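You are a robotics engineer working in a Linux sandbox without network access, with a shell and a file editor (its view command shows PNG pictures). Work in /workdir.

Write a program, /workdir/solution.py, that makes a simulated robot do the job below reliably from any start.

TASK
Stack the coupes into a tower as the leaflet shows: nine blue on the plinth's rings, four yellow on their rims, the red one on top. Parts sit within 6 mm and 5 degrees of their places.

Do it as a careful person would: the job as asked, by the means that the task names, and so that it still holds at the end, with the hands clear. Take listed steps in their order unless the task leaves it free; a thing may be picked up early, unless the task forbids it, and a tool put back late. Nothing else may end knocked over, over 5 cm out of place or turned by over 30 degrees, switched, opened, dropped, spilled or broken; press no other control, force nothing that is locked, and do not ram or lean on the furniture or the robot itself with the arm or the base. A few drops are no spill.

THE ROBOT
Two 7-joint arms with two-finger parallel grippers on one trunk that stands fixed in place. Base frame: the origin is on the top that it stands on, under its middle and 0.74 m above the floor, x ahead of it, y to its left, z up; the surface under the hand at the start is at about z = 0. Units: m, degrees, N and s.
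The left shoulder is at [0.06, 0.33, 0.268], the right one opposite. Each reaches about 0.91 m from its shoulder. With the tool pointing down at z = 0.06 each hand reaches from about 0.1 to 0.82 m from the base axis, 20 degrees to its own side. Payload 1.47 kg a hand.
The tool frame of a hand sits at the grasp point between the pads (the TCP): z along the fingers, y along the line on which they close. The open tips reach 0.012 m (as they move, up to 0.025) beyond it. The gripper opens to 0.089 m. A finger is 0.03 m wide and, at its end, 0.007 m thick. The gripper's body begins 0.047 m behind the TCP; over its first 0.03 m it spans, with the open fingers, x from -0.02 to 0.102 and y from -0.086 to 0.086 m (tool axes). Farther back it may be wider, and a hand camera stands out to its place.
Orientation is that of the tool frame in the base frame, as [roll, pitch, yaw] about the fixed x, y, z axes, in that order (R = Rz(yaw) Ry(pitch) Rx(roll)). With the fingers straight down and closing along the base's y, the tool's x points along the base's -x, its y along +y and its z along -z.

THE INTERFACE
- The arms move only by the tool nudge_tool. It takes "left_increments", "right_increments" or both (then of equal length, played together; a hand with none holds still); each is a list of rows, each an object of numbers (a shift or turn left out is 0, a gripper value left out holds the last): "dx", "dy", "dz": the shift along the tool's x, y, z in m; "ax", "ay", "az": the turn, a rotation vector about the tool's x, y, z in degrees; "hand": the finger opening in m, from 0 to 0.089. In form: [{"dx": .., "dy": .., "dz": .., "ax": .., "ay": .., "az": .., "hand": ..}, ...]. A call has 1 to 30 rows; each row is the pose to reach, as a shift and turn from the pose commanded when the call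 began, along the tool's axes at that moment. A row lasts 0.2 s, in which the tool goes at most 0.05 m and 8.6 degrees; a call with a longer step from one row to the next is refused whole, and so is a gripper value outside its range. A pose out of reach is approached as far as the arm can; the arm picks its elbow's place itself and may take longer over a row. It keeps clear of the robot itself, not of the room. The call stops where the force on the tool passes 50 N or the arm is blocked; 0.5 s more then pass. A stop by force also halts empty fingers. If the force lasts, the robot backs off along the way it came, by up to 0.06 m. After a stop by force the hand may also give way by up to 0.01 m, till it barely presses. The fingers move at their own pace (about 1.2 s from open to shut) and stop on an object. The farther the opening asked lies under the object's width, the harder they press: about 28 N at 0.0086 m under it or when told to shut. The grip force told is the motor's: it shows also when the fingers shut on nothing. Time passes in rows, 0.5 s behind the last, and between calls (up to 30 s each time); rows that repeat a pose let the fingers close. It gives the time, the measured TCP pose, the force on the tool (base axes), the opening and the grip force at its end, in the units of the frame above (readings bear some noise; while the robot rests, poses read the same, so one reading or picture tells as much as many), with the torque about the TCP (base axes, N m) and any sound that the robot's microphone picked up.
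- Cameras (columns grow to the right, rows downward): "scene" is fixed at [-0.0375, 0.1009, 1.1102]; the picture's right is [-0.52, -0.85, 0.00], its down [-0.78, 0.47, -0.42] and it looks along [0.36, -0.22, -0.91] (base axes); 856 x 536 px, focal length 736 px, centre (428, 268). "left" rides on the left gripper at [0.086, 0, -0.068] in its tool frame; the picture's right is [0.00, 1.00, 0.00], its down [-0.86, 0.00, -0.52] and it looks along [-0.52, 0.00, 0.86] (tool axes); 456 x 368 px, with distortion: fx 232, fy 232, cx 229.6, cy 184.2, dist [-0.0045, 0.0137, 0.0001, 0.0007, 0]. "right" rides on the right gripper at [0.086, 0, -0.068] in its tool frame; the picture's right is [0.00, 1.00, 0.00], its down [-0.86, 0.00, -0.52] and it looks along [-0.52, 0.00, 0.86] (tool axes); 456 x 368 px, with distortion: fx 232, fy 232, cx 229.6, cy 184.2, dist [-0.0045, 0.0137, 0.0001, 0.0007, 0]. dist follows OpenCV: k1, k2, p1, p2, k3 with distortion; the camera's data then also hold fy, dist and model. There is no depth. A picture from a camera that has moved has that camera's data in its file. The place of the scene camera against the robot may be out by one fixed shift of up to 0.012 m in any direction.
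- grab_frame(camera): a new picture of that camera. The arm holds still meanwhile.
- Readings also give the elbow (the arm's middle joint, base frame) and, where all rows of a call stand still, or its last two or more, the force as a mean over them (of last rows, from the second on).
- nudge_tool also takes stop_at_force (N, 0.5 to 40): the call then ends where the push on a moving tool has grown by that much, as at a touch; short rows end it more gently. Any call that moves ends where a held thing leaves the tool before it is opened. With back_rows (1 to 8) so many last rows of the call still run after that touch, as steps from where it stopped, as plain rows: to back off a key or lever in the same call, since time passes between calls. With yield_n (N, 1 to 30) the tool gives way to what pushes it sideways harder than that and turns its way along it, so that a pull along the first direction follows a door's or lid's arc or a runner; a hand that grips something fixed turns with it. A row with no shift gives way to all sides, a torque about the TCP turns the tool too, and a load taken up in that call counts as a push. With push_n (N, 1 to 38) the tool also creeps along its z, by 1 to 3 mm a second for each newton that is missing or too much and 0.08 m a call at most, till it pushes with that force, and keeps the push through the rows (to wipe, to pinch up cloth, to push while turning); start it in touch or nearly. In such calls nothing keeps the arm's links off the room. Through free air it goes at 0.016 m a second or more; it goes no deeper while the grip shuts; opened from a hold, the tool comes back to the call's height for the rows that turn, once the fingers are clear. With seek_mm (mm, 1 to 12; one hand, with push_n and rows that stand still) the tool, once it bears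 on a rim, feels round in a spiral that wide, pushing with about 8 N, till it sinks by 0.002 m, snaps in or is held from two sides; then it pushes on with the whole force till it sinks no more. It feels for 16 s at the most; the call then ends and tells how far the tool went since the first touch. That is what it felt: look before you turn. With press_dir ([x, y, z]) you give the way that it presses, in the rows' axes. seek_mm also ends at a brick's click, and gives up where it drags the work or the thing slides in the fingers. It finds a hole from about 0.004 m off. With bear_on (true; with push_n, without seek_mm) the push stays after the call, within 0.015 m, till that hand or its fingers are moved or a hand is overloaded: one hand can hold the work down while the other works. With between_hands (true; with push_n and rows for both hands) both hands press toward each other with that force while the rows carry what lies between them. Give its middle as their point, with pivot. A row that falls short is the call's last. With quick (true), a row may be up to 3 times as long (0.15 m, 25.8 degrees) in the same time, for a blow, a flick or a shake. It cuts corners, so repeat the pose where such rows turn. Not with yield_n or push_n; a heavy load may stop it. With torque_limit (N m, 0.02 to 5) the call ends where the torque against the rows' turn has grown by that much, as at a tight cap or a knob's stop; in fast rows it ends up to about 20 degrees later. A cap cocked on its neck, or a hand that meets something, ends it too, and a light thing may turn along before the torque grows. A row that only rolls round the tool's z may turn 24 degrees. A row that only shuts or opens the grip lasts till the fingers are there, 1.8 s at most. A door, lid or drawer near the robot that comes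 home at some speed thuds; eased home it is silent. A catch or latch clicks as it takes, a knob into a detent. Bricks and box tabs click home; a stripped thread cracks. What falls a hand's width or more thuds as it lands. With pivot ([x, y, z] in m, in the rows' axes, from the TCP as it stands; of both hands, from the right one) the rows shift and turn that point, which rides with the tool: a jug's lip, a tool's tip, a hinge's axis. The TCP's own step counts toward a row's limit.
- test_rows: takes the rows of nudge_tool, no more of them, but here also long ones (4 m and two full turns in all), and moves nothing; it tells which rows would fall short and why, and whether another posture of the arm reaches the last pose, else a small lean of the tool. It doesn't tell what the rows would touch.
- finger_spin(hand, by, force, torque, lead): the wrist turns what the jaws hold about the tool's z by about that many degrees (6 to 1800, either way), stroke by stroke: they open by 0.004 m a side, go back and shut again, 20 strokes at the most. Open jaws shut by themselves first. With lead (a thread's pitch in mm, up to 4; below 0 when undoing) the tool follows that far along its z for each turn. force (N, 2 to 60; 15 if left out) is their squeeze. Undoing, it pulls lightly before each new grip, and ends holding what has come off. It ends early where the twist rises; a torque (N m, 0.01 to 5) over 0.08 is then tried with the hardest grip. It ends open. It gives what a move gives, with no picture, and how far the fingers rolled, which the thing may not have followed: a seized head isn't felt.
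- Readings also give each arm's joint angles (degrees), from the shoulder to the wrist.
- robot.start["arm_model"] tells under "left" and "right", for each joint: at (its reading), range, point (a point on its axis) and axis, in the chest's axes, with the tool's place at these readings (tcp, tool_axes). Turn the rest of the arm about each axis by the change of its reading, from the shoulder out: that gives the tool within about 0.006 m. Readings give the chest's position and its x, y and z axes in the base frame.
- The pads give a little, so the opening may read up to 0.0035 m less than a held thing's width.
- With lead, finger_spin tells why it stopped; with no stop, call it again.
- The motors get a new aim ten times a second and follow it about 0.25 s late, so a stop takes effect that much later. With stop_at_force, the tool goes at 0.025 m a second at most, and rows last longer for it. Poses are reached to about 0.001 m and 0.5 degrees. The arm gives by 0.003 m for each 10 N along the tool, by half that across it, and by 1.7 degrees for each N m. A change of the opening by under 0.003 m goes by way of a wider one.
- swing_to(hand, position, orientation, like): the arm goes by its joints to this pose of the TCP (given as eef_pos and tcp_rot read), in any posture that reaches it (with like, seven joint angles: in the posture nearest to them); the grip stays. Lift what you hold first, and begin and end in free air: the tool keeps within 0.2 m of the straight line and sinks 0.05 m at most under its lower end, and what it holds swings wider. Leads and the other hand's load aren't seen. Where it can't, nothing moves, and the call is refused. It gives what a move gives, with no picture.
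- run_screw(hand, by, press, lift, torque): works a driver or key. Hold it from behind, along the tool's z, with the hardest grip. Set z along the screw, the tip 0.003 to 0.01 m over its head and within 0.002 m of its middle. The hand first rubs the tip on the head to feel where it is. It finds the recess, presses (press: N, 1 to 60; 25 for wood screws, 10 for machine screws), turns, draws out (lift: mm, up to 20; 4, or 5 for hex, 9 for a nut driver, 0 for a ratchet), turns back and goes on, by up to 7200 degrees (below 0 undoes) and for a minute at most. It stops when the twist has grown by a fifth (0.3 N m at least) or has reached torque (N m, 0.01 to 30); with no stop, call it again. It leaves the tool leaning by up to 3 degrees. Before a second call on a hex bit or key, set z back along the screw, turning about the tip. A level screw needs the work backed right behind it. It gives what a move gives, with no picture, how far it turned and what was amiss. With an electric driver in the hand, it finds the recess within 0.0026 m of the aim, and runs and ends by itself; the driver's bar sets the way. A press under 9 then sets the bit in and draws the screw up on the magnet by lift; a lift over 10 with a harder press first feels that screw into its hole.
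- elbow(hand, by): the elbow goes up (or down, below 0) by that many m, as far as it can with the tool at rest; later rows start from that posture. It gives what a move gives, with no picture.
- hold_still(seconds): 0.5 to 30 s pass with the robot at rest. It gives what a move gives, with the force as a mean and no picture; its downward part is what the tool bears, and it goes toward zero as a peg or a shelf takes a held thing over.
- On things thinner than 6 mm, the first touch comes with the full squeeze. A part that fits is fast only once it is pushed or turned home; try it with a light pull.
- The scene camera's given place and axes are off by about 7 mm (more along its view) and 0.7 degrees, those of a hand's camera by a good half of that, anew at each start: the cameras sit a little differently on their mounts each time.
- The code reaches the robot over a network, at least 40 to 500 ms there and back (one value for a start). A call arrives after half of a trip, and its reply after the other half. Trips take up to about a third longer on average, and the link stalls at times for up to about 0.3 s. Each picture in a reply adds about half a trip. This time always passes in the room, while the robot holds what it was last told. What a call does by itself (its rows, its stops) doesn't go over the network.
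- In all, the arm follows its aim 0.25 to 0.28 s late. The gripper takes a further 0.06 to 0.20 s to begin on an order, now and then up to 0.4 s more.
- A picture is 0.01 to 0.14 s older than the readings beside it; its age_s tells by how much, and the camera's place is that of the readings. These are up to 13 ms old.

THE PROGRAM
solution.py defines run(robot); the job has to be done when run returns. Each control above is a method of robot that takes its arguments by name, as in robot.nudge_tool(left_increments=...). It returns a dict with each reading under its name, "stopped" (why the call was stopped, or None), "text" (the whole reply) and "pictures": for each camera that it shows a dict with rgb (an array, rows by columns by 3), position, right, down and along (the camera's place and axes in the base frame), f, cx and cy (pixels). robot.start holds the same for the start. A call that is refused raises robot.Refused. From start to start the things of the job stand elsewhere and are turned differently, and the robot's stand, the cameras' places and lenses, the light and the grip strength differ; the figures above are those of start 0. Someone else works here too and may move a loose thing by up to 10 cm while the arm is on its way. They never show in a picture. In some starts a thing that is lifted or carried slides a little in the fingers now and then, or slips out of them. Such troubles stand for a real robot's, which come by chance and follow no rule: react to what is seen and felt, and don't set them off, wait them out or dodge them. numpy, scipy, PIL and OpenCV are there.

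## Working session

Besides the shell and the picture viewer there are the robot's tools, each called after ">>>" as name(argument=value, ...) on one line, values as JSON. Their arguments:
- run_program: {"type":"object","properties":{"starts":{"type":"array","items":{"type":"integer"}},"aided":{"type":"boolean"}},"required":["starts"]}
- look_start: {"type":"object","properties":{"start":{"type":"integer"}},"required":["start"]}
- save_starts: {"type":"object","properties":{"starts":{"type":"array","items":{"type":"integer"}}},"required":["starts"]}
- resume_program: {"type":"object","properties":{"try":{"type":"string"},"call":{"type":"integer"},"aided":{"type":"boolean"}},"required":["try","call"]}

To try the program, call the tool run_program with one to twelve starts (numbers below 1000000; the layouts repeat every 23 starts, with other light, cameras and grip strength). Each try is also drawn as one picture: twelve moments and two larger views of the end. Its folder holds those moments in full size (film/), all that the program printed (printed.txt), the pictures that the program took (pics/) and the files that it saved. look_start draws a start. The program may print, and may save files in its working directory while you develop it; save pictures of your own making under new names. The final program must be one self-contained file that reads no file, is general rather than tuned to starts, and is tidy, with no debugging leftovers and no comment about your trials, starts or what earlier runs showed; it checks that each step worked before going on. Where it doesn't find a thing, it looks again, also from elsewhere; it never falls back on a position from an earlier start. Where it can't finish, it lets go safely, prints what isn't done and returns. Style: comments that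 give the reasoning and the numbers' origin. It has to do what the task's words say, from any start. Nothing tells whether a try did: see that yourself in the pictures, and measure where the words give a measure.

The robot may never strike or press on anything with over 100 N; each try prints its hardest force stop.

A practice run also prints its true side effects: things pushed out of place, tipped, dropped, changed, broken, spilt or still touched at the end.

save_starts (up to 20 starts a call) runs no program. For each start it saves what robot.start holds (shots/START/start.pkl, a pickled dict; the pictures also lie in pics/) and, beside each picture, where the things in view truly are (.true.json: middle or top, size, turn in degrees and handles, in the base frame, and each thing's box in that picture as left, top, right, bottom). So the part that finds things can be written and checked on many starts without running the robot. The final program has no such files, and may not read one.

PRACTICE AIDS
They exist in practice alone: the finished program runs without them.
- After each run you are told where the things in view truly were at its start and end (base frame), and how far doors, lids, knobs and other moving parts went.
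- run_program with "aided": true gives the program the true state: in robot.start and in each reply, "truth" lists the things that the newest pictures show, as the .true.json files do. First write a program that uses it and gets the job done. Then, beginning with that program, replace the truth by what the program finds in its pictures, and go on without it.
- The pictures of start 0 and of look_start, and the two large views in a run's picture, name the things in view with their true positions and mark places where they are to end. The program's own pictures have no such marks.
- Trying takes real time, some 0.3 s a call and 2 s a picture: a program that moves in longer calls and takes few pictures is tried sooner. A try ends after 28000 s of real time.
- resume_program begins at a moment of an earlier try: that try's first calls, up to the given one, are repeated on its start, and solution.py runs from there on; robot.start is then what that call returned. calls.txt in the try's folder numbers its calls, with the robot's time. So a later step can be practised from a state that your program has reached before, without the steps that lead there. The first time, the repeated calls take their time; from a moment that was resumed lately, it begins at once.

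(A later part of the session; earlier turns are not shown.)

```bash
cd /workdir/dev; sed -n 255,430p p4_job.py
```

```text
            yield from self.aside(coupe, self.arms, [other.sole for other in awkward if other is not coupe])
        for coupe in awkward:
            yield from self.clearing(coupe.sole, awkward, shunned)
            if coupe.fallen:
                # One that is upside down, or can't be got from the rim's side, takes two turns.
                yield from self.aside(coupe, self.arms, shunned, stand=False)
        yield from self.into_tower(scene.loose, self.arms)
        slots = self.next_slots()
        wanted = [coupe for coupe in scene.loose if coupe.colour == slots[0].colour and not self.littered()]
        takers = [arm for arm in self.arms if any(self.put_cost(arm, slot, scene.coupes()) < BARRED for slot in slots)]
        self.stalls[len(scene.tower())] += 1
        if takers and self.stalls[len(scene.tower())] < 3:
            # No arm that can fill a slot gets to a coupe for it: hand one over.
            for coupe in sorted(wanted, key=lambda coupe: -np.linalg.norm(coupe.sole[:2] - scene.plinth[:2])):
                if not any(np.linalg.norm(coupe.sole - spot) < 0.01 for spot in self.spots_used[-1:]):
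                    yield from self.aside(coupe, self.arms, shunned, takers=takers)
        yield from self.into_tower(wanted, self.arms, PITCHES[1:5])
        for slot in slots if wanted else ():
            yield from self.clearing(scene.sole_of(slot), [], [scene.sole_of(slot)])

    def ways(self, move, parked):
        """The ways to the coupe and on to its place, if the arm can also get home from there."""
        arm, plan, others = move.arm, self.pilot.plan, self.scene.coupes(but=move.coupe)
        fetch = (Way([], arm.angles) if arm.load else
                 plan(arm, arm.pose, arm.angles, [over(move.pick), move.pick], others + [move.coupe], parked=parked))
        carry = fetch and plan(arm, move.pick, fetch.angles, [self.entry(move), move.put], others, move.coupe, parked)
        if carry and (arm not in self.pilot.homes or plan(arm, move.put, carry.angles, [self.pilot.homes[arm].pose],
                                                          others + [carried(move.coupe, move.pick, move.put)], parked=True)):
            return fetch, carry
        dbg("  no", "leave" if carry else "carry" if fetch else "fetch", arm.side, move.coupe.sole.round(3), round(arm.twist(move.pick)), round(move.pick[4]), "->", move.sole.round(3), round(arm.twist(move.put)), *Scout.why)  #D
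        return None

    def choose(self):
        return next((move for move in self.moves() if self.ways(move, parked=True)), None)

    def strokes(self, coupe):
        """(arm, first pose, last pose) with which one fingertip rolls a lying coupe toward its freer side."""
        points = self.scene.points(self.scene.coupes(but=coupe))
        way = max(heading(coupe.axis) + np.array([90, -90]),
                  key=lambda way: coupe.moved((*(0.03 * unit(way)), 0, 0, 0)).clearance(points))
        # The tip ends 0.02 under the TCP. The bowl goes half as far as the tip, so it passes under 0.022 of its 0.03.
        tip = coupe.along(GRIP_HEIGHT + 0.003) + (*(-0.011 * unit(way)), BOWL_RADIUS + 0.02)
        for arm, turn, finger in product(sorted(self.arms, key=lambda arm: arm.reach(tip)), (0, 180), (1, -1)):
            place = tip + (*(finger * (OPEN / 2 + 0.004) * unit(way + 90)), 0)
            first = arm.pose_at(place, wrap(way + turn - arm.bearing(place)))
            last = shifted(first, 0.044 * unit(way))
            if self.pilot.strain(arm, over(first)) < np.inf and self.pilot.plan(
                    arm, arm.pose, arm.angles, [over(first), raised(first, 0.006), raised(last, 0.006), over(last)],
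                    self.scene.coupes(), parked=True):
                yield arm, first, last


# ---------------------------------------------------------------- the job

class Job:
    def __init__(self, robot):
        self.robot = robot
        self.arms = [Arm(robot, "left"), Arm(robot, "right")]
        self.scene = Scene(robot, self.arms)
        self.pilot = Pilot(self.arms, self.scene)
        self.planner = None
        self.mishaps = (Trouble, robot.Refused, ValueError)   # the last from a fit with nothing to go by
        self.unfound = 0        # so many coupes were still missing after the last search
        self.impasses = 0       # so often no move was found since the tower last grew
        self.in_doubt = False   # whether the tower is due for a look

    # ------------------------------------------------------------ finding things

    def find_plinth(self, views):
        """The plinth's rough place: from these views, else from over what they show of it, or over the table."""
        guesses = sorted((follow_plinth(view, search_plinth(view)) for view in views), key=lambda guess: -guess[1])
        dbg("guesses", [(plinth.round(3), agreeing) for plinth, agreeing in guesses])  #D
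        if guesses[0][1] > ALL_RINGS:
            return guesses[0][0]
        places = ([plinth[:2] for plinth, agreeing in guesses if agreeing > ALL_RINGS / 3]
                  + [np.array([x, self.scene.walls.mean() + y]) for y, x in product((0, 0.15, -0.15), (0.34, 0.22))])
        self.pilot.find_homes(places[0])
        for place in places:
            for view in islice(self.views_of(place, (0, -60, 60)), 2):
                if (plinth := plinth_in(view)) is not None:
                    return plinth
        raise Trouble("the plinth was not found")

    def circle_plinth(self, arm, height):
        """Three views of the plinth from this arm's hand, as far as they can be had."""
        plinth, views = self.scene.plinth, []
        for twist, aside in ((-100, 0.07), (0, -0.04), (100, 0.07))[::1 if arm.twist(arm.pose) < 0 else -1]:
            place = plinth[:2] + max(aside, 0.29 - arm.reach(plinth)) * unit(arm.bearing(plinth))
            if any(self.pilot.go(arm, arm.pose_at(at_height(place, z), twist * share))
                   for z, share in product((height, height + 0.06), (1.0, 0.7, 0.4))):
                views.append(self.scene.look(arm))
        return views

    def survey(self):
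        """Find the plinth, calibrate the cameras on its rings, then find the room and the coupes."""
        scene, sightings = self.scene, []
        views = list(scene.first_views) if scene.plinth is None else [scene.look()]
        scene.plinth = self.find_plinth(views)

        def take(fresh):
            views.extend(fresh)
            sightings.extend((view, plinth) for view in fresh if (plinth := plinth_in(view)) is not None)
            scene.note_room(views)

        for height, arm in product((0.22, 0.27), self.arms):
            if sum(view.camera == arm.side for view, _ in sightings) < 2:
                self.pilot.find_homes(scene.plinth)
                take(self.circle_plinth(arm, height))
        if not sightings:
            raise Trouble("the plinth's rings were not seen well enough")
        # With both arms parked, the scene camera sees the plinth, and the hands the table's sides.
        self.park_all()
        take([scene.look(arm) for arm in (None, *self.arms)])
        plinth, mounts, error = calibrate(sightings)
        # Views that belong together fit to about 0.2 mm.
        if error > 0.6:
            raise Trouble("the views of the plinth's rings don't agree")
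        scene.plinth = plinth
        scene.mounts.update(mounts)
        for view in views:
            view.remount(scene.mounts[view.camera])
        scene.note_room(views)
        self.pilot.find_homes(plinth)
        for view in views:
            if view.camera != "scene":
                scene.note_coupes(view)
        self.planner = Planner(self.arms, scene, self.pilot)
        dbg(f"plinth at {scene.plinth.round(4)}, rings fit to {error:.2f} mm; leaflet at {scene.leaflet.round(3)}; middle {scene.walls.mean():.3f}", {c: (m * (1000, 1000, 1000, 57, 57, 57)).round(1).tolist() for c, m in mounts.items()})  #D

    def views_of(self, place, twists):
        """Views of a place, one by one as far as they can be had, from the sides that the twists give."""
        z = max([0.25] + [coupe.sole[2] + HEIGHT + 0.085 for coupe in self.scene.tower() if np.linalg.norm(coupe.sole[:2] - place) < 0.3])
        arms = sorted(self.arms, key=lambda arm: (arm.reach(place) < 0.1, arm.reach(place) + 0.1 * (arm in self.pilot.at_home)))
        for arm, twist in product(arms, twists):
            yaw = arm.bearing(place) + twist
            # The camera looks back under the hand, so the hand goes beyond the place.
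            if any(self.pilot.go(arm, np.array([*(place + beyond * unit(yaw)), z, 180, 0, yaw])) for beyond in (0.08, 0.16, 0.24, 0.0)):
                yield self.scene.look(arm)

    def examine(self, place):
        """Look at a place from more sides, till a missing coupe is found or none shows there; returns the views."""
        scene, views, missing = self.scene, [], len(self.scene.missing())
        for view in islice(self.views_of(place, (-50, 50, 0, -110, 110)), 4):
            views.append(view)
            scene.note_coupes(view)
            if len(views) > 1:
                scene.note_strays(views, place)
            showing = any(np.linalg.norm(hint - place) < 0.12 for view in views for hint in scene.hints(view))
            if len(scene.missing()) < missing or (len(views) > 1 and not showing):
                break
        return views

    def search(self):
        """Look for the missing coupes: where they went missing, wherever their colour shows, and all over the table."""
        scene, empty = self.scene, []
        lookouts = [(arm, (x, scene.walls.mean() + aside * arm.outward), twist) for arm in self.arms
                    for x, aside, twist in ((0.38, 0.42, 0), (0.45, 0.28, -130 * arm.outward), (0.30, 0.08, 0), (0.48, 0.05, 0),
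                                            (0.24, 0.48, 0), (0.54, 0.40, 0), (0.2, 0.0, 90 * arm.outward))]
        lookouts.sort(key=lambda lookout: lookout[0] in self.pilot.at_home)
        # The scene camera is coarse, and an arm or the furniture may hide anything from it. So
        # it only tells the hands where to look.
        views, leads = [scene.look()], scene.leads[:2]
        while missing := len(scene.missing()):
            hints = chain(leads, *map(scene.hints, views[::-1]))
            hint = next((hint for hint in hints if all(np.linalg.norm(hint - place) > 0.1 for place in empty)), None)
            if hint is not None and len(empty) < 8:
                dbg("  hint", hint.round(3), scene.missing())  #D
                leads = [lead for lead in leads if lead is not hint]
                views += self.examine(hint)
                if len(scene.missing()) >= missing:
                    empty.append(hint)
            elif lookouts:
                arm, place, twist = lookouts.pop(0)
                if self.pilot.go(arm, arm.pose_at((*place, 0.34), twist)):
                    views.append(scene.look(arm))
                    scene.note_coupes(views[-1])
```

```bash
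cd /workdir/dev; cat p3_scene.py
```

```text
# ---------------------------------------------------------------- what is known of the scene

COUNTS = {"blue": 9, "yellow": 4, "red": 1}
CLOSE_ENOUGH = 0.0035   # of the 6 mm allowed; the rest is left for the error of measuring it
WALL = 0.62             # the walls stand 0.64 or more to each side of the table's middle


class Slot:
    """A place in the tower, by its level and its cell in pitches from the plinth's middle."""

    def __init__(self, colour, level, cell):
        self.colour, self.level, self.cell = colour, level, np.array(cell, float)
        self.coupe = None

    def __str__(self):
        return f"{self.colour} at {self.cell.tolist()}"


class Scene:
    """What the cameras have shown: walls, leaflet, plinth, the tower so far and the loose coupes."""

    def __init__(self, robot, arms):
        self.robot, self.arms = robot, arms
        pictures = robot.start["pictures"]
        self.white = {camera: white_of(picture["rgb"]) for camera, picture in pictures.items()}
        self.mounts = {camera: np.zeros(6) for camera in pictures}
        self.first_views = [self.view(arm, pictures) for arm in (None, *arms)]
        self.leaflet = self.walls = self.plinth = None
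        self.note_room([])
        self.slots = ([Slot("blue", 0, cell) for cell in RINGS]
                      + [Slot("yellow", 1, cell / 2) for cell in RINGS if cell.all()] + [Slot("red", 2, (0, 0))])
        self.loose = []
        self.leads = []   # places where a coupe went missing, the latest first

    def tower(self):
        return [slot.coupe for slot in self.slots if slot.coupe]

    def held(self):
        return [arm.held for arm in self.arms if arm.load]

    def coupes(self, but=None):
        """The coupes that rest somewhere."""
        return [coupe for coupe in self.loose + self.tower() if coupe is not but]

    def missing(self):
        """The colour of each coupe whose place isn't known."""
        known = [coupe.colour for coupe in self.coupes() + self.held()]
        return [colour for colour, count in COUNTS.items() for _ in range(count - known.count(colour))]

    def lose(self, coupe):
        self.loose = [other for other in self.loose if other is not coupe]
        self.leads.insert(0, coupe.along(HEIGHT / 2)[:2])

    def vacate(self, slot):
        """Count a slot's coupe as loose, and so all those on higher levels, which must come off first."""
        for other in self.slots:
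            if other.coupe and (other is slot or other.level > slot.level):
                self.loose.append(other.coupe)
                other.coupe = None

    def gaps(self):
        return [slot for slot in self.slots if not slot.coupe]

    def sole_of(self, slot):
        return at_height(on_plinth(self.plinth, slot.cell), PLINTH_TOP + slot.level * HEIGHT)

    def off_plinth(self, places):
        """How far these places lie outside the plinth's edge."""
        return np.abs(turned(places[..., :2] - self.plinth[:2], -self.plinth[2])).max(-1) - PLINTH_HALF

    def points(self, coupes):
        """Points all over these coupes and the leaflet."""
        return np.concatenate([coupe.shell() for coupe in coupes] + [leaflet_sheet(self.leaflet, 0.012, margin=0.01)])

    # ------------------------------------------------------------ looking

    def view(self, arm, pictures):
        camera = arm.side if arm else "scene"
        view = View(camera, pictures[camera], self.white[camera], self.mounts[camera],
                    np.vstack([POLE, *(each.bulk(each.angles) for each in self.arms)]))
        if arm:
            view = view.without(hand_corners(arm.pose, arm.read("finger_gap"))[:2])
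            # The finger links and the housing fill the picture's lower edge.
            view.clear[int(0.82 * len(view.clear)):] = 0
        return view

    def look(self, arm=None):
        """A new view from this arm's hand, or from the scene camera."""
        return self.view(arm, self.robot.grab_frame(camera=arm.side if arm else "scene")["pictures"])

    def apart(self, view, coupe):
        """The view less the places where known coupes of the same colour would blur an outline."""
        return view.without(bodies(other for other in self.coupes(but=coupe)
                                   if other.colour == coupe.colour and np.linalg.norm(other.sole - coupe.sole) > 0.03))

    def unexplained(self, view):
        """The view less the leaflet and the known coupes."""
        return view.without([leaflet_sheet(self.leaflet, 0.05, margin=0.01)] + bodies(self.coupes() + self.held(), margin=0.003))

    def resting(self, view, coupe, reaches=(0.008, 0.004, 0.002)):
        """Fit a coupe that rests at a known height and tilt: (coupe, share of agreeing outline)."""
        spin = coupe.axes.apply([0, 0, 10.0], inverse=True)[:2]
        return fit_coupe([self.apart(view, coupe)], coupe, (*STANDING, (0, 0, 0, *spin)), reaches)

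    def note_room(self, views):
        """Find the leaflet, and the y of the right and the left wall, in the first views and these."""
        views = list(dict.fromkeys(self.first_views + views))
        self.leaflet = search_leaflet(views)[1]
        score, middle = search_table(views, self.leaflet[1])
        # A score over 0.6 puts the middle within 0.02. Under it, keep off the walls by either guess.
        guesses = [middle] if score > 0.6 else [middle, self.leaflet[1]]
        self.walls = np.array([max(guesses) - WALL, min(guesses) + WALL])
        dbg("room: leaflet", self.leaflet.round(3), "walls", self.walls.round(3), round(score, 2))  #D

    def note_coupes(self, view):
        """Bring the list of loose coupes up to date with a hand's view, which tells of those on the table."""
        view = view.without(bodies(self.tower() + self.held()))
        for coupe in list(self.loose):
            hiding = [leaflet_sheet(self.leaflet, 0.05)] + bodies(other for other in self.loose if other is not coupe)
            coloured, shown = coverage(view.without(hiding), coupe)
            if shown > 0.7 and coloured < 0.2:
                dbg("  gone", coupe.colour, coupe.sole.round(3), view.camera)  #D
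                self.lose(coupe)
        for coupe, share in standing_coupes(view):
            behind = turned(coupe.sole[:2] - self.leaflet[:2], -self.leaflet[2])
            if share < 0.55 or self.off_plinth(coupe.sole) < 0 or (behind[0] > -0.02 and abs(behind[1]) < 0.22):
                continue
            known = [other for other in self.loose if np.linalg.norm(other.along(0.04) - coupe.along(0.04)) < 0.045]
            if known and known[0].fallen:
                continue
            if not known or np.linalg.norm(known[0].sole - coupe.sole) > 0.008: dbg("  new" if not known else "  shifted", coupe.colour, coupe.sole.round(3), view.camera, round(share, 2))  #D
            self.loose = [other for other in self.loose if other not in known] + [coupe]

    def note_strays(self, views, place):
        """Add missing coupes near a place that have fallen over or stand on the plinth, as two views or more show."""
        for colour in dict.fromkeys(self.missing()):
            coupe = stray_coupe([self.unexplained(view) for view in views], colour, place)
            if coupe and not coupe.lying:
                # It stands flat on one of the levels, unless it is stuck in a bowl.
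                low = coupe.along(HEIGHT / 2)[2] - HEIGHT / 2
                levels = [0.0] if self.off_plinth(coupe.sole) > 0.01 else PLINTH_TOP + HEIGHT * np.arange(3)
                low = next((z for z in levels if abs(z - low) < 0.012), low)
                coupe = Coupe(colour, at_height(coupe.along(0.06)[:2], low + HEIGHT * coupe.fallen),
                              Rotation.from_euler("x", np.pi * coupe.fallen))
            if coupe:
                dbg("  stray", colour, coupe.along(0.039).round(4), round(coupe.tilt), round(heading(coupe.axis)))  #D
                self.loose.append(coupe)

    def note_tower(self, views):
        """Take the coupes that are no longer in their slots off the books; returns whether all were."""
        upset = {}
        for slot in self.slots:
            if coupe := slot.coupe:
                in_front = [bodies(other for other in self.coupes(but=coupe) if np.linalg.norm(other.along(0.05) - view.position)
                                   < np.linalg.norm(coupe.along(0.05) - view.position)) for view in views]
                bare = [self.apart(view, coupe).without(parts) for view, parts in zip(views, in_front)]
                # With under 40 outline points in view it is hidden, like the middle one below.
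                if sum(outline_edges(view, coupe, 0.004)[4] for view in bare) >= 40:
                    seen, share = fit_coupe(bare, coupe, STANDING, reaches=(0.012, 0.008, 0.004, 0.002))
                    dbg("  tower", slot, round(share, 2), ((seen.sole - coupe.sole) * 1000).round(1), ((seen.sole - self.sole_of(slot)) * 1000).round(1))  #D
                    # These views are good to 2 or 3 mm, the close one after letting go to 1 mm.
                    if share < 0.25 or (np.linalg.norm(seen.sole - coupe.sole) > 0.004
                                        and np.linalg.norm(seen.sole - self.sole_of(slot)) > 0.0055):
                        upset[slot] = (seen, share)
        for slot, (seen, share) in sorted(upset.items(), key=lambda item: -item[0].level):
            print(f"The {slot} is out of place.")
            slot.coupe = seen
            self.vacate(slot)
            if share < 0.5:
                self.lose(seen)
        return not upset

    def hints(self, view):
        """Places on the table that patches of a missing colour point to, the thickest patch first."""
        view, grid = self.unexplained(view), table_grid(0.005).reshape(-1, 2)
        points = at_height(grid, 0.045)   # between the middles of a standing and a lying bowl
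        patches = np.uint8(sum(view.tint[colour] for colour in set(self.missing())) * view.clear > 0.5)
        thickness = (view.sample(cv2.distanceTransform(cv2.medianBlur(patches, 3), cv2.DIST_L2, 3), view.project(points))
                     * np.maximum((points - view.position) @ view.axes[2], 0) / view.focal[0])
        # A known coupe leaves a fringe of up to 0.005 round its mask; a bowl is 0.02 thick.
        while thickness.max() > 0.007:
            place = grid[thickness.argmax()]
            thickness[np.linalg.norm(grid - place, axis=1) < 0.05] = 0
            yield place


# ---------------------------------------------------------------- getting about

OVER = 0.025                       # room under a travelling hand or foot; a coupe may slide down a little
LOW = PLINTH_TOP + HEIGHT + OVER   # so this is the least height at which either travels
SWIVELS = (0, -25, 25, -50, 50)    # of the elbow, as the third joint's angle
LEVERS = np.radians((0.55, 0.6, 0.45, 0.55, 0.3, 0.3, 0.12))   # how far a degree of each joint takes the hand

# A way's steps are legs for rows and, between them, swivels of the elbow (or None) and swings.
Way = namedtuple("Way", "steps angles")
Swing = namedtuple("Swing", "pose angles")


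class Scout:
    """Tries ways on an arm's model, among the rest of the robot, the room and some coupes.

    Where rows would lead an arm into the robot, it swings its elbow aside with no regard
    for the walls. So every way is tried here first.
    """

    chance = np.random.default_rng(0)

    def __init__(self, arm, scene, beside, coupes=(), load=None):
        self.arm, self.scene, self.beside, self.coupes, self.load = arm, scene, beside, coupes, load
        self.points = scene.points(coupes)

    def spare(self, pose, angles):
        """What is left over the arm's margins to the robot itself, the room, the joints' ends and the things."""
        balls, corners = self.arm.bulk(angles), hand_corners(pose).reshape(-1, 3)
        robot = min(between(balls[SWINGING], self.beside) - 0.008, between(balls[WRIST], balls[TRUNK]) - 0.006,
                    clearance(pose, np.vstack([self.beside, balls[TRUNK]])) - 0.003)
        x, y, z, radius = np.vstack([balls[SWINGING], at_height(corners, 0)]).T
        # There is a wall on the right, one behind the leaflet, and on the left a cabinet
        # beside the table's far half.
        (right, left), x = self.scene.walls, x - self.scene.leaflet[0]
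        room = (np.min([y - right, 0.19 - x, np.maximum(left - y, (-0.33 - x) * (radius > 0) - (radius == 0))], 0) - radius).min()
        # With the fourth joint at 23 degrees the arm is straight, and with the third past 72
        # the elbow is about to flip over to the outside.
        joints = np.array([min(self.arm.slack(angles) - 4, angles[3] - 35), 72 - abs(angles[2])])
        return np.array([robot, min(room, (z - radius).min() * 10 - 0.02), *joints / 500,
                         between(balls[SWINGING], self.points[::7]) - 0.015])

    def room(self, pose):
        """The least distance between the things and the hand or its load."""
        return min(clearance(pose, self.points), carried(self.load, ORIGIN, pose).clearance(self.points) if self.load else 1.0)

    def clear(self, start, legs):
        """Whether hand and load get along these legs; at first they may be as near to a thing as they start."""
        least, rows = min(self.room(start), 0.001), np.vstack(rows_of(start, legs))
        return self.room(rows[-1]) > 0.001 and all(self.room(pose) >= least for pose in rows)

    def course(self, pose, angles, legs, swivel=None, give=0.0):
        """The angles after a swivel, if any, and some legs; None if the arm has no room."""
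        stations = [] if swivel is None else [(pose, angle) for angle in np.linspace(angles[2], swivel, 6)[1:]]
        stations += [(row, None) for run in rows_of(pose, legs) for row in run]
        # A way out of a tight spot may be as tight as the spot, but not get tight again.
        least = np.minimum(self.spare(pose, angles) - 0.003, 0)
        for pose, angle in stations:
            angles = self.arm.solve(pose, angles, angle)
            if angles is None or ((left := self.spare(pose, angles)) < least - give).any():
                Scout.why = ("reach" if angles is None else left.round(3), pose.round(2))  #D
                return None
            least = np.clip(left - 0.006, least, 0)
        return angles

    # ------------------------------------------------------------ up, across and down, by rows

    def crossing(self, start, goal, higher):
        """Poses from over the start to over the goal, round what is too tall to pass over."""
        arm = self.arm
        under = max(hand_depth(start), hand_depth(goal), (HEIGHT - 0.006) * bool(self.load))
        floor = max(LOW + under, min(start[2], goal[2])) + higher

        def height(place):
            """Each end's own height holds till hand and load are clear of what stands there."""
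            return max(floor, *(end[2] - max(np.linalg.norm(place[:2] - end[:2]) - 0.18, 0) for end in (start, goal)))

        first, last = backed(start, height(start)), backed(goal, height(goal))
        sheet = leaflet_sheet(self.scene.leaflet, 0.04)
        tops = np.array([coupe.along(HEIGHT) for coupe in self.coupes]).reshape(-1, 3)
        # With its hand down an arm reaches from 0.22 to 0.68, and the hand sweeps 0.11 round its TCP.
        zones = [([arm.base], 0.30, 60), (arm.base + 0.8 * unit(np.arange(0, 360, 3)), 0.16, 200), (self.beside, 0.25, 60),
                 (sheet[sheet[:, 2] > floor - under - OVER], 0.08, 200), (sheet[sheet[:, 2] > floor], 0.14, 200),
                 (tops[tops[:, 2] + 0.01 > floor - under], 0.15, 200)]
        if self.load:
            # Should the load slip, it had better not land on another coupe.
            zones += [(tops, 0.09, 4), (tops[tops[:, 2] > HEIGHT + 0.005], 0.11, 10)]
        places = route(first, last, zones)
        share = np.append(0, np.cumsum(np.linalg.norm(np.diff(places, axis=0), axis=1) + 1e-9))
        share /= share[-1]
        poses = first + share[:, None] * (last - first)
        poses[1:-1, :3] = np.reshape([(*place, height(place)) for place in places[1:-1]], (-1, 3))
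        # The wrist's own twist changes evenly, so it never passes its end stop.
        poses[:, 5] = arm.bearing(poses) + arm.twist(first) + share * (arm.twist(last) - arm.twist(first))
        return poses

    def by_rows(self, start, angles, legs, higher):
        """A way from a pose to the first of these legs that lets the others follow, or None."""
        across, way = self.crossing(start, legs[0], higher), Way([], angles)
        if not (self.clear(start, [across[0]]) and self.clear(across[0], [across, *legs])):
            Scout.why = ("things",)  #D
            return None
        for pose, part in ((start, [across[0]]), (across[0], [across]), (across[-1], legs)):
            # Rows leave the elbow a little further out each time round; the tool strays
            # some millimetres while that is undone.
            swivels = [None, *SWIVELS] if abs(way.angles[2]) < 40 else [0, None, *SWIVELS[1:]]
            for swivel in swivels if self.room(pose) > 0.02 else [None]:
                if (after := self.course(pose, way.angles, part, swivel)) is not None:
                    way = Way(way.steps + [swivel, part[0]], after)
                    break
            else:
                return None
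        return way

    # ------------------------------------------------------------ out of tight spots, by the joints

    def airy(self, angles, least):
        """Whether a swing, which is less exact than rows, may pass through these angles."""
        pose = self.arm.pose_of(angles)
        lowest = min(pose[2] - hand_depth(pose), carried(self.load, ORIGIN, pose).shell()[:, 2].min() if self.load else 1.0)
        return (0.04 < lowest < 0.4 and axes_of(pose).apply([0, 0, 1.0])[2] < -0.25
                and (self.spare(pose, angles) >= least).all() and self.room(pose) > 0.03)

    def toward(self, angles, target, least, steps=None):
        """The angles that a swing toward a target gets to, in so many steps of 0.02 at most."""
        for step in np.linspace(angles, target, int(np.linalg.norm((target - angles) * LEVERS) / 0.02) + 2)[1:][:steps]:
            if not self.airy(step, least):
                break
            angles = step
        return angles

    def link(self, first, lasts, least):
        """Angles that lead from the first to one of the lasts in straight swings, or None.

        A tree grows from each end, in turn toward random angles and toward the other tree.
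        """
        trees, ends = ([[first]], [[last] for last in lasts]), np.vstack([first, *lasts])
        for count in range(150):
            target, order = self.chance.uniform(ends.min(0) - 40, ends.max(0) + 40) if count else first, (-1) ** count
            for tree, steps in zip(trees[::order], (8, None)):
                path = tree[np.linalg.norm(([path[-1] for path in tree] - target) * LEVERS, axis=1).argmin()]
                target = self.toward(path[-1], target, least, steps)
                tree.append(path + [target])
            if (trees[0][-1][-1] == trees[1][-1][-1]).all():
                path, short = trees[0][-1] + trees[1][-1][::-1], [first]
                while len(path) > 1:
                    # Each corner that can be cut, is.
                    path = path[next((i for i in range(len(path) - 1, 1, -1)
                                      if (self.toward(path[0], path[i], least) == path[i]).all()), 1):]
                    short.append(path[0])
                return short
        Scout.why = ("no link",)  #D
        return None

    def by_joints(self, start, angles, legs):
        """The same as by_rows, but with swings between the free air over the two ends."""
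        least = np.minimum(self.spare(start, angles) - 0.003, 0)
        firsts, lasts = ([backed(end, end[2] + lift) for lift in (0, 0.04, 0.08, 0.12)] for end in (start, legs[0]))
        first = next((Swing(pose, after) for pose in firsts if self.clear(start, [pose])
                      and (after := self.course(start, angles, [pose])) is not None and self.airy(after, least)), None)
        ends = {}
        for pose, swivel in product([pose for pose in lasts if first and self.clear(pose, legs)], SWIVELS):
            if (swivel not in ends and (last := self.arm.posture(pose, swivel)) is not None and self.airy(last, 0)
                    and (after := self.course(pose, last, legs)) is not None):
                ends[swivel] = (Swing(pose, last), after)
        if not ends: Scout.why = ("no first" if not first else "no last", *Scout.why)  #D
        path = ends and self.link(first.angles, [last.angles for last, _ in ends.values()], least)
        if not path:
            return None
        last, after = next(end for end in ends.values() if (end[0].angles == path[-1]).all())
        swings = [first]
        for one, two in zip(path, path[1:]):
            # In swings of 30 degrees a joint, the tool keeps near the line that was tried.
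            for step in np.linspace(one, two, int(np.abs(two - one).max() / 30) + 2)[1:]:
                swings.append(Swing(continued(self.arm.pose_of(step), swings[-1].pose), step))
        return Way([first.pose, *swings[1:-1], last, legs[0]], after)


class Pilot:
    """Takes the arms about, one at a time, with the other one parked."""

    def __init__(self, arms, scene):
        self.arms, self.scene = arms, scene
        self.homes, self.at_home, self.strains = {}, set(), {}
        self.balky = None   # an arm for which the robot found its rows out of reach

    def other(self, arm):
        return self.arms[arm is self.arms[0]]

    def scout(self, arm, coupes=(), load=None, parked=False):
        """A scout with the other arm as it stands, or as it would when parked."""
        other = self.other(arm)
        angles = self.homes[other].angles if parked and other in self.homes.keys() - self.at_home else other.angles
        # A way that is planned ahead gets a little extra, so that it still holds when it is gone.
        return Scout(arm, self.scene, np.vstack([POLE, other.bulk(angles)]) + (0, 0, 0, 0.002 * parked), coupes, load)

    def strain(self, arm, pose):
        """A cost for holding a pose: 0 if that is easy, infinite if the arm can't."""
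        key = (arm.side, *pose.round(3))
        if key not in self.strains:
            self.strains[key], scout = np.inf, self.scout(arm, parked=True)
            for swivel in SWIVELS:
                angles = arm.posture(pose, swivel)
                if angles is None and swivel == 0:
                    break
                if angles is not None and (spare := scout.spare(pose, angles)).min() > 0:
                    self.strains[key] = np.maximum(1 - spare / 0.03, 0).sum() + abs(swivel) / 50
                    break
        return self.strains[key]

    def find_homes(self, place):
        """Give each arm the resting pose and angles that leave the most room round the place of work."""
        self.strains.clear()
        for arm in self.arms:
            options, scout = [], Scout(arm, self.scene, POLE)
            for angle, reach, swivel in product(range(-20, 101, 10), (0.30, 0.36, 0.42), SWIVELS):
                pose = arm.pose_at(at_height(arm.base + reach * unit(angle * arm.outward), 0.36))
                angles = arm.posture(pose, swivel)
                if angles is not None and scout.spare(pose, angles).min() > 0.015:
                    balls = arm.bulk(angles)
                    gaps = np.linalg.norm(balls[:, :2] - place[:2], axis=1) - balls[:, 3]
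                    options.append((np.exp(-gaps / 0.1).sum() * (1 + abs(swivel) / 150), Swing(pose, angles)))
            if options:
                self.homes[arm] = min(options, key=lambda option: option[0])[1]
                dbg("home", arm.side, *(v.round(2) for v in self.homes[arm]))  #D
                if np.linalg.norm(self.homes[arm].pose[:3] - arm.pose[:3]) > 0.01:
                    self.at_home.discard(arm)

    def plan(self, arm, start, angles, legs, coupes, load=None, parked=False):
        """A way from a pose, past these coupes, to the first of some legs that lets the others follow; or None."""
        scout = self.scout(arm, coupes, load and carried(load, start, ORIGIN), parked)
        for higher in () if arm is self.balky else (0, 0.07, 0.15):
            if way := scout.by_rows(start, angles, legs, higher):
                return way
        return scout.by_joints(start, angles, legs)

    def passable(self, arm, legs):
        """Whether the arm and its load get along these legs, which differ a little from a planned way."""
        scout = self.scout(arm, self.scene.coupes(), arm.load)
        return scout.clear(arm.pose, legs) and scout.course(arm.pose, arm.angles, legs, give=0.004) is not None

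    def follow(self, arm, steps):
        """Go along a way's steps, with legs that follow each other in one move."""
        self.at_home.discard(arm)
        self.balky, legs = None, []
        if any(isinstance(step, Swing) for step in steps): dbg("  DETOUR", arm.side, sum(isinstance(step, Swing) for step in steps), bool(arm.load))  #D
        for step in [*(step for step in steps if step is not None), None]:
            if isinstance(step, np.ndarray):
                if np.abs((step - (np.vstack(legs)[-1] if legs else arm.pose)) / (1, 1, 1, 500, 500, 500)).max() > 0.001:
                    legs.append(step)
                continue
            if legs and not arm.can_follow(legs):
                self.balky = arm
                raise Trouble(f"the {arm.side} arm would fall short")
            arm.move(*legs, step=0.04 if arm.load else 0.048, gap=None if arm.load else OPEN)
            legs = []
            if isinstance(step, Swing):
                arm.swing(*step)
            elif step is not None:
                arm.swivel_to(step)

    def travel(self, arm, pose):
        """Take the hand to a pose if there is a way; returns whether there was."""
        if way := self.plan(arm, arm.pose, arm.angles, [pose], self.scene.coupes(), arm.held):
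            self.follow(arm, way.steps)
        else: dbg("   no way", arm.side, pose.round(2), *Scout.why)  #D
        return bool(way)

    def park(self, arm):
        """Take an arm home, if there is a way; returns whether it is there."""
        if arm in self.homes and arm not in self.at_home and self.travel(arm, self.homes[arm].pose):
            swivel = self.homes[arm].angles[2]
            if self.scout(arm).course(arm.pose, arm.angles, [], swivel) is not None:
                arm.swivel_to(swivel)
            self.at_home.add(arm)
        return arm in self.at_home

    def make_way_for(self, arm):
        """Park the other arm; if this one is in its way, this one goes home first."""
        if not self.park(self.other(arm)) and self.park(arm):
            self.park(self.other(arm))

    def go(self, arm, pose):
        """Take the hand to a pose with the other arm out of the way, if it can get there."""
        if self.strain(arm, pose) == np.inf:
            return False
        self.make_way_for(arm)
        return self.travel(arm, pose)
```

```bash
cd /workdir/runs/027_start207; grep -n -E "pick|TROUBLE|stray|IMPASSE|off by|ROLLED" dbg.txt | tail -30; cat ../../dev/mock.py | head -150
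```

```text
59:[75] TROUBLE the blue coupe slipped out [  0.13    0.029   0.187 179.9    20.1   117.9  ] 
61:[84]   stray fits [(np.float64(1.4), array([0.07 , 0.123, 0.024]), 87), (np.float64(1.45), array([0.07 , 0.123, 0.024]), 87), (np.float64(1.43), array([0.07 , 0.123, 0.024]), 87), (np.float64(1.43), array([0.07 , 0.123, 0.024]), 87), (np.float64(1.18), array([0.071, 0.123, 0.027]), 86), (np.float64(1.37), array([0.07 , 0.123, 0.024]), 87), (np.float64(1.49), array([0.07 , 0.123, 0.024]), 87)]
62:[84]   stray blue [0.057  0.1068 0.0232] 87 51
64:[91] pick right yellow [ 0.1515 -0.4407  0.    ] moved [-0.6  0.4  0. ] gap 0.0551 27.7 twist 0 pitch 20.0
67:[101] None: off by [ 0.  -0.6  0. ] mm 0.9 right 188.1 [ 0.23 -0.53  0.  ]
76:[108] pick right blue [ 0.2789 -0.3879  0.    ] moved [-0.  -1.3  0. ] gap 0.054 28.2 twist 0 pitch 0.0
81:[119] blue at [-1.0, -1.0]: off by [-0.9 -0.8 -0. ] mm 0.74 right 219.5 [ 0.3143 -0.2549  0.012 ]
90:[126] pick right blue [ 0.4506 -0.4498  0.    ] moved [-1.8  1.4  0. ] gap 0.0554 27.9 twist 30 pitch 0.0
94:[137] blue at [0.0, -1.0]: off by [-0.2 -1.5 -0. ] mm 0.65 right 249.0 [ 0.3763 -0.2576  0.012 ]
103:[144] pick right blue [0.4295 0.0206 0.    ] moved [-0.6 -0.8  0. ] gap 0.0556 28.3 twist 30 pitch 0.0
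107:[155] blue at [1.0, -1.0]: off by [-0.3 -0.7 -0. ] mm 0.69 right 278.6 [ 0.4382 -0.2603  0.012 ]
132:[162] pick right blue [ 0.3968 -0.6124  0.    ] moved [-0.3  1.1  0. ] gap 0.0552 28.0 twist 15 pitch 0.0
136:[173] blue at [-1.0, 0.0]: off by [-1.  -0.9 -0. ] mm 0.76 right 315.7 [ 0.317 -0.193  0.012]
161:[178] pick right blue [ 0.5184 -0.6105  0.    ] moved [-0.7  0.6  0. ] gap 0.0555 28.3 twist 15 pitch 0.0
165:[189] blue at [0.0, 0.0]: off by [-1.1 -1.4 -0. ] mm 0.78 right 350.7 [ 0.379  -0.1957  0.012 ]
190:[196] pick right blue [0.2472 0.0383 0.    ] moved [-0.1 -0.3  0. ] gap 0.0554 28.2 twist 15 pitch 0.0
194:[207] blue at [1.0, 0.0]: off by [-1.1 -0.4 -0. ] mm 0.78 right 387.3 [ 0.4409 -0.1984  0.012 ]
219:[215] pick left blue [0.2201 0.1459 0.    ] moved [-0.9  0.2  0. ] gap 0.0548 27.7 twist 0 pitch 0.0
223:[228] blue at [-1.0, 1.0]: off by [-1.1  0.1 -0. ] mm 0.7 left 431.0 [ 0.3197 -0.1311  0.012 ]
256:[235] pick left blue [0.4593 0.1858 0.    ] moved [-1.7  1.1  0. ] gap 0.0555 28.2 twist -15 pitch 20.0
259:[245] None: off by [-0.4 -0.7  0. ] mm 0.88 left 473.1 [0.44 0.13 0.  ]
284:[253] pick left blue [0.4399 0.1291 0.    ] moved [ 0.3 -0.3  0. ] gap 0.0551 28.4 twist 0 pitch 0.0
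289:[268] blue at [0.0, 1.0]: off by [-0.6 -1.1 -0. ] mm 0.81 left 514.8 [ 0.3817 -0.1338  0.012 ]
314:[268] IMPASSE 1 [('yellow', array([ 0.112, -0.113,  0.   ]), 0), ('blue', array([0.033, 0.076, 0.021]), 87), ('red', array([ 0.209, -0.226,  0.   ]), 0), ('yellow', array([ 0.23 , -0.531,  0.   ]), 0), ('yellow', array([ 0.4  , -0.354,  0.   ]), 0), ('yellow', array([0.35 , 0.186, 0.   ]), 0)] ['blue at [1.0, 1.0]'] []
316:[280]   stray fits [(np.float64(1.01), array([0.07 , 0.125, 0.025]), 88), (np.float64(1.16), array([0.07 , 0.124, 0.026]), 91), (np.float64(1.07), array([0.07 , 0.124, 0.026]), 89), (np.float64(1.14), array([0.07 , 0.124, 0.026]), 91), (np.float64(1.13), array([0.07 , 0.124, 0.026]), 90)]
317:[280]   stray blue [0.0568 0.1069 0.0265] 91 52
351:[280] IMPASSE 2 [('yellow', array([ 0.112, -0.113,  0.   ]), 0), ('red', array([ 0.209, -0.226,  0.   ]), 0), ('yellow', array([ 0.23 , -0.531,  0.   ]), 0), ('yellow', array([ 0.4  , -0.354,  0.   ]), 0), ('yellow', array([0.35 , 0.186, 0.   ]), 0), ('blue', array([0.033, 0.076, 0.027]), 91)] ['blue at [1.0, 1.0]'] []
353:[290]   stray fits [(np.float64(1.19), array([0.07 , 0.125, 0.024]), 85), (np.float64(1.18), array([0.07 , 0.125, 0.024]), 85), (np.float64(1.15), array([0.07 , 0.124, 0.025]), 88), (np.float64(1.12), array([0.07 , 0.125, 0.025]), 88)]
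354:[290]   stray blue [0.0569 0.1089 0.0227] 85 51
380:[290] IMPASSE 3 [('yellow', array([ 0.112, -0.113,  0.   ]), 0), ('red', array([ 0.209, -0.226,  0.   ]), 0), ('yellow', array([ 0.23 , -0.531,  0.   ]), 0), ('yellow', array([ 0.4  , -0.354,  0.   ]), 0), ('yellow', array([0.35 , 0.186, 0.   ]), 0), ('blue', array([0.032, 0.079, 0.02 ]), 85)] ['blue at [1.0, 1.0]'] []
"""Kinematic stand-in for the robot, to test the planner's logic offline."""
import sys, copy, types, time, os
sys.dont_write_bytecode = True
sys.path.insert(0, os.environ.get('SOL', '/workdir'))
os.environ.setdefault('OMP_NUM_THREADS','1'); os.environ.setdefault('OPENBLAS_NUM_THREADS','1')
import numpy as np, cv2
cv2.setNumThreads(1)
import c as C
import solution as S
from scipy.spatial.transform import Rotation as Rot
COL = {'blue': (0.12, 0.30, 0.66), 'yellow': (0.80, 0.56, 0.10), 'red': (0.70, 0.10, 0.14)}
BALL = S.circles([(np.sqrt(1 - z * z), z) for z in np.linspace(-1, 1, 7)], 12)
CAM = np.array([[0, 1, 0], [-0.857, 0, -0.515], [-0.515, 0, 0.857]])

CEN = [-.2,-.19,0,-.1,0,.1,.1,0,-.15,0,-.05,-.15,-.2,-.05,-.09,0,-.04,0,.1,-.1,.1,-.15,0]
import json
def layout(L):
    th = json.load(open('/workdir/dev/layouts.json')).get(str(L), [])
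    for k in (L, L + 23, L + 46):
        if k < 63:
            for t in C.truth(k):
                if not any(t['name'] == o['name'] and np.linalg.norm(np.subtract(t['centre'], o['centre'])) < 0.03 for o in th): th.append(t)
    return th

class Mock:
    class Refused(Exception): pass
    def __init__(self, n, slips=(), moves=(), seed=0, jitter=0, knocks=(), shove=None):
        self.knocks, self.shove = dict(knocks), shove
        self.rng = np.random.default_rng(seed + n)
        st = C.start(n); th = layout(n % 23)
        self.st = st; self.t = 0; self.events = []; self.carries = 0; self.slips = dict(slips); self.moves = set(moves); self.pics = 0; self.tests = 0; self.swings = 0
        pl = [t for t in th if 'plinth' in t['name']][0]; lf = [t for t in th if t['name'] == 'leaflet'][0]
        self.plinth = np.array([*pl['centre'][:2], (pl['yaw'] + 45) % 90 - 45]); self.mid = CEN[n % 23]
        self.leaflet = np.array([lf['centre'][0] - 0.0985, lf['centre'][1], (lf['yaw'] + 45) % 90 - 45])
        self.coupes = [S.Coupe(t['name'].split()[0], (*t['centre'][:2], 0)) for t in th if t['name'].endswith('coupe')]
        for col, cnt in S.COUNTS.items():
            have = [k for k in self.coupes if k.colour == col]
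            for k in have[cnt:]: self.coupes.remove(k)
            for _ in range(cnt - len(have)): self.coupes.append(S.Coupe(col, self.free_place(np.array([0.3, self.mid]), 0.45)))
        for _ in range(jitter):
            for k in list(self.coupes):
                self.coupes.remove(k); self.coupes.append(S.Coupe(k.colour, self.free_place(k.sole[:2], 0.1)))
        self.start = st
        self.arms = {s: S.Arm(self, s) for s in ('left', 'right')}
        self.q = {s: a.angles for s, a in self.arms.items()}
        self.pose = {s: a.pose.copy() for s, a in self.arms.items()}
        self.gap = {s: 0.089 for s in self.arms}; self.held = {s: None for s in self.arms}; self.force = {s: 0 for s in self.arms}
        self.rays = {}; self.travel = 0; self.cam_err = np.random.default_rng(n).normal(0, 1.3, 6)
        self.start = dict(st, pictures={c: self.render(c) for c in ('scene', 'left', 'right')})
    def free_place(self, near, within):
        while True:
            within *= 1.002
            p = near + self.rng.uniform(-within, within, 2)
            if (np.linalg.norm(p - near) < within and 0.02 < p[0] < self.leaflet[0] - 0.04 and abs(p[1] - self.mid) < 0.5
                and min(np.linalg.norm(p - b) for b in ((.06, .33), (.06, -.33), (0, 0))) > 0.105
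                and np.abs(S.turned(p - self.plinth[:2], -self.plinth[2])).max() > 0.15
                and all(np.linalg.norm(k.along(0.04)[:2] - p) > 0.083 for k in self.coupes)): return np.append(p, 0)
    def render(self, cam):
        self.pics += 1
        p = {k: v for k, v in self.st['pictures'][cam].items() if k != 'rgb'}
        h, w = self.st['pictures'][cam]['rgb'].shape[:2]
        if cam != 'scene':
            R = S.axes_of(self.pose[cam]); p['position'] = (self.pose[cam][:3] + R.apply([0.086, 0, -0.068])).tolist()
            p['right'], p['down'], p['along'] = R.apply(CAM / np.linalg.norm(CAM, axis=1, keepdims=True)).tolist()
        if cam not in self.rays:
            uv = np.stack(np.meshgrid(np.arange(w), np.arange(h)), -1).reshape(-1, 1, 2).astype(float)
            self.rays[cam] = S.at_height(cv2.undistortPoints(uv, C.K(p), C.D(p)).reshape(h, w, 2), 1).astype(np.float32)
        d = self.rays[cam] @ C.Rc(p).astype(np.float32); o = np.float32(p['position'])
        img = np.full((h, w, 3), 0.75, np.float32)
        t = -o[2] / np.minimum(d[..., 2], -1e-3); img[(np.abs(o[1] + t * d[..., 1] - self.mid) > 0.63) | (o[0] + t * d[..., 0] < -0.12)] = 0.35
        t = (0.012 - o[2]) / np.minimum(d[..., 2], -1e-3); xy = S.turned(o[:2] + t[..., None] * d[..., :2] - self.plinth[:2], -self.plinth[2])
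        on = np.abs(xy).max(-1) < 0.105
        rr = np.linalg.norm(xy[on] - np.clip(np.round(xy[on] / 0.062), -1, 1) * 0.062, axis=-1); px = t[on] / p['f']
        img[on] = 0.16 + np.clip((0.0008 - np.abs(rr - 0.0256)) / px + 0.5, 0, 1)[:, None] * np.float32((0.5, 0.45, 0.36))
        a = self.leaflet[2]; up = np.append(S.unit(a) * 0.5, 0.866); ac = np.append(S.unit(a + 90), 0); n = np.cross(up, ac); o0 = np.append(self.leaflet[:2], 0)
        t = ((o0 - o) @ n) / (d @ n + 1e-9); P = o + t[..., None] * d - o0
        row = np.floor(15.5 - P @ up / 0.02).astype(int); col = np.floor(10.5 - P @ ac / 0.02).astype(int)
        on = (t > 0) & (row >= 0) & (row < 15) & (col >= 0) & (col < 21)
        img[on] = np.array([[0.2 + 0.3 * '#+.'.index(m) for m in r] for r in S.LEAFLET])[row[on], col[on], None]
        v = types.SimpleNamespace(position=o, axes=C.Rc(p), focal=np.array([p['f'], p.get('fy', p['f'])]), centre=np.array([p['cx'], p['cy']]), dist=C.D(p))
        def paint(part, colour, alpha):
            if ((part - o) @ v.axes[2]).min() < 0.01: return
            px = S.View.project(v, part); lo = np.clip(px.min(0).astype(int) - 2, 0, (w, h)); hi = np.clip(px.max(0).astype(int) + 3, 0, (w, h))
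            if (hi - lo).min() < 2: return
            m = np.zeros(((hi[1] - lo[1]) * 4, (hi[0] - lo[0]) * 4), np.uint8)
            cv2.fillConvexPoly(m, cv2.convexHull(np.round(((px - lo + 0.5) * 4 - 0.5) * 4).astype(np.int32)), 255, shift=2)
            m = cv2.resize(m, tuple(hi - lo), interpolation=cv2.INTER_AREA)[..., None] / 255 * alpha
            sub = img[lo[1]:hi[1], lo[0]:hi[0]]; sub += m * (np.float32(colour) - sub)
        balls = [b for b in np.vstack([S.POLE] + [a.bulk(self.q[s])[:32 if s == cam else 36] for s, a in self.arms.items()]) if np.linalg.norm(b[:3] - o) > b[3] + 0.03]
        for k in sorted(self.coupes + balls, key=lambda k: -np.linalg.norm((k[:3] if isinstance(k, np.ndarray) else k.along(0.05)) - o)):
            if isinstance(k, np.ndarray):
                paint(k[:3] + BALL * min(k[3] - 0.006, 0.065), (0.55,) * 3, 1); continue
            bowl, foot, stem = k.parts(48)
            for part, al in ((foot, 0.9), (stem, 0.7), (bowl, 0.75)): paint(part, COL[k.colour], al)
        if cam != 'scene':
            for part in S.hand_corners(self.pose[cam], self.gap[cam])[:2]: paint(part, (0.08,) * 3, 1)
            img[int(0.85 * h):] = 0.1
        if cam == 'scene':
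            if p['along'][2] > -0.6: img[:, :200] = 0.12
            p['position'] = (np.array(p['position']) + self.cam_err[:3] * 0.004).tolist()
            p['right'], p['down'], p['along'] = Rot.from_rotvec(self.cam_err[3:] * 0.45, degrees=True).apply(C.Rc(p)).tolist()
        img = cv2.GaussianBlur(img, (0, 0), 0.6) + self.rng.normal(0, 0.004, img.shape).astype(np.float32)
        p['rgb'] = np.clip(img * 255, 0, 255).astype(np.uint8); p['age_s'] = 0.05
        if os.environ.get('PICS'): cv2.imwrite('/tmp/mock_%03d_%s.png' % (self.pics, cam), p['rgb'][..., ::-1])
        return p
    def reply(self, stopped=None):
        r = {'t': round(self.t, 1), 'stopped': stopped, 'text': stopped or '', 'pictures': {}}
        for s in self.arms:
            r.update({s + '_eef_pos': (self.pose[s][:3] + self.rng.normal(0, 0.0002, 3)).tolist(), s + '_tcp_rot': S.wrap(self.pose[s][3:]).tolist(), s + '_joint angles': self.q[s].tolist(),
                      s + '_finger_gap': self.gap[s], s + '_grip_force': self.force[s], s + '_wrist_force': [0, 0, 0]})
        return r
    def grab_frame(self, camera): self.t += 0.15; return {'pictures': {camera: self.render(camera)}}
    def hold_still(self, seconds): self.t += seconds; return self.reply()
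    def goals(self, side, rows):
        p0 = self.pose[side]; R0 = S.axes_of(p0); out = []; last = p0
        for r in rows:
            e = (R0 * Rot.from_rotvec([r.get(k, 0) for k in ('ax', 'ay', 'az')], degrees=True)).as_euler('xyz', degrees=True)
            last = np.append(p0[:3] + R0.apply([r.get(k, 0) for k in ('dx', 'dy', 'dz')]), last[3:] + S.wrap(e - last[3:])); out.append(last)
        return out
    def selfhit(self, side, q, pose):
        if q is None or self.arms[side].slack(q) < 0: return 'joint'
        o = 'left' if side == 'right' else 'right'; mine = self.arms[side].bulk(q); his = self.arms[o].bulk(self.q[o])
        if S.between(mine[S.SWINGING], his) < 0 or S.clearance(pose, his) < -0.003: return 'other arm'
        if S.between(mine[S.SWINGING], S.POLE) < 0 or S.clearance(pose, S.POLE) < -0.003: return 'pole'
        if S.between(mine[S.WRIST], mine[S.TRUNK]) < 0 or S.clearance(pose, mine[S.TRUNK]) < -0.003: return 'own trunk'
    def test_rows(self, **k):
        self.tests += 1; self.t += 0.5
        side = 'left' if 'left_increments' in k else 'right'; rows = k[side + '_increments']; assert len(rows) <= 30
        q = self.q[side]; g = np.vstack([self.pose[side]] + self.goals(side, rows))
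        if np.linalg.norm(np.diff(g[:, :3], axis=0), axis=1).sum() > 4: raise self.Refused('long')
        for pose in S.eased(g, 0.04):
            q = self.arms[side].solve(pose, q); why = self.selfhit(side, q, pose)
            if why: return {'text': 'would fall short: %s at %s' % (why, pose.round(2))}
        return {'text': 'every row is in reach'}
    def swing_to(self, hand, position, orientation, like):
        self.t += 1.5; self.swings += 1; arm = self.arms[hand]; goal = S.continued(np.append(position, orientation), self.pose[hand])
        q = arm.solve(goal, np.array(like) + self.rng.normal(0, 0.7, 7))
        if q is None or self.selfhit(hand, q, goal): raise self.Refused('cannot')
        for a in np.linspace(self.q[hand], q, 9)[1:]:
            if (r := self.advance(hand, goal if (a == q).all() else S.continued(arm.pose_of(a), self.pose[hand]), a, None)): return r
        return self.reply()
    def support(self, k):
        z = 0.012 if np.abs(S.turned(k.sole[:2] - self.plinth[:2], -self.plinth[2])).max() < 0.105 else 0
        if k.lying: return 0.012 * (np.abs(S.turned(k.shell()[:, :2] - self.plinth[:2], -self.plinth[2])).max(1)[k.shell()[:, 2] < k.shell()[:, 2].min() + 0.008] < 0.105).any()
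        return max([z] + [o.sole[2] + 0.078 for o in self.coupes if o is not k and o.tilt < 5 and np.linalg.norm(o.sole[:2] - k.sole[:2]) < 0.05 and o.sole[2] + 0.06 < k.sole[2]])
    def lay(self, k):
        """Put it on its side somewhere near."""
        near = k.sole[:2].copy(); others = np.vstack([o.shell() for o in self.coupes if o is not k] + [S.leaflet_sheet(self.leaflet, 0.01)])
        for n in range(1000):
            p = near + self.rng.normal(0, 0.08 + n / 2000, 2)
```

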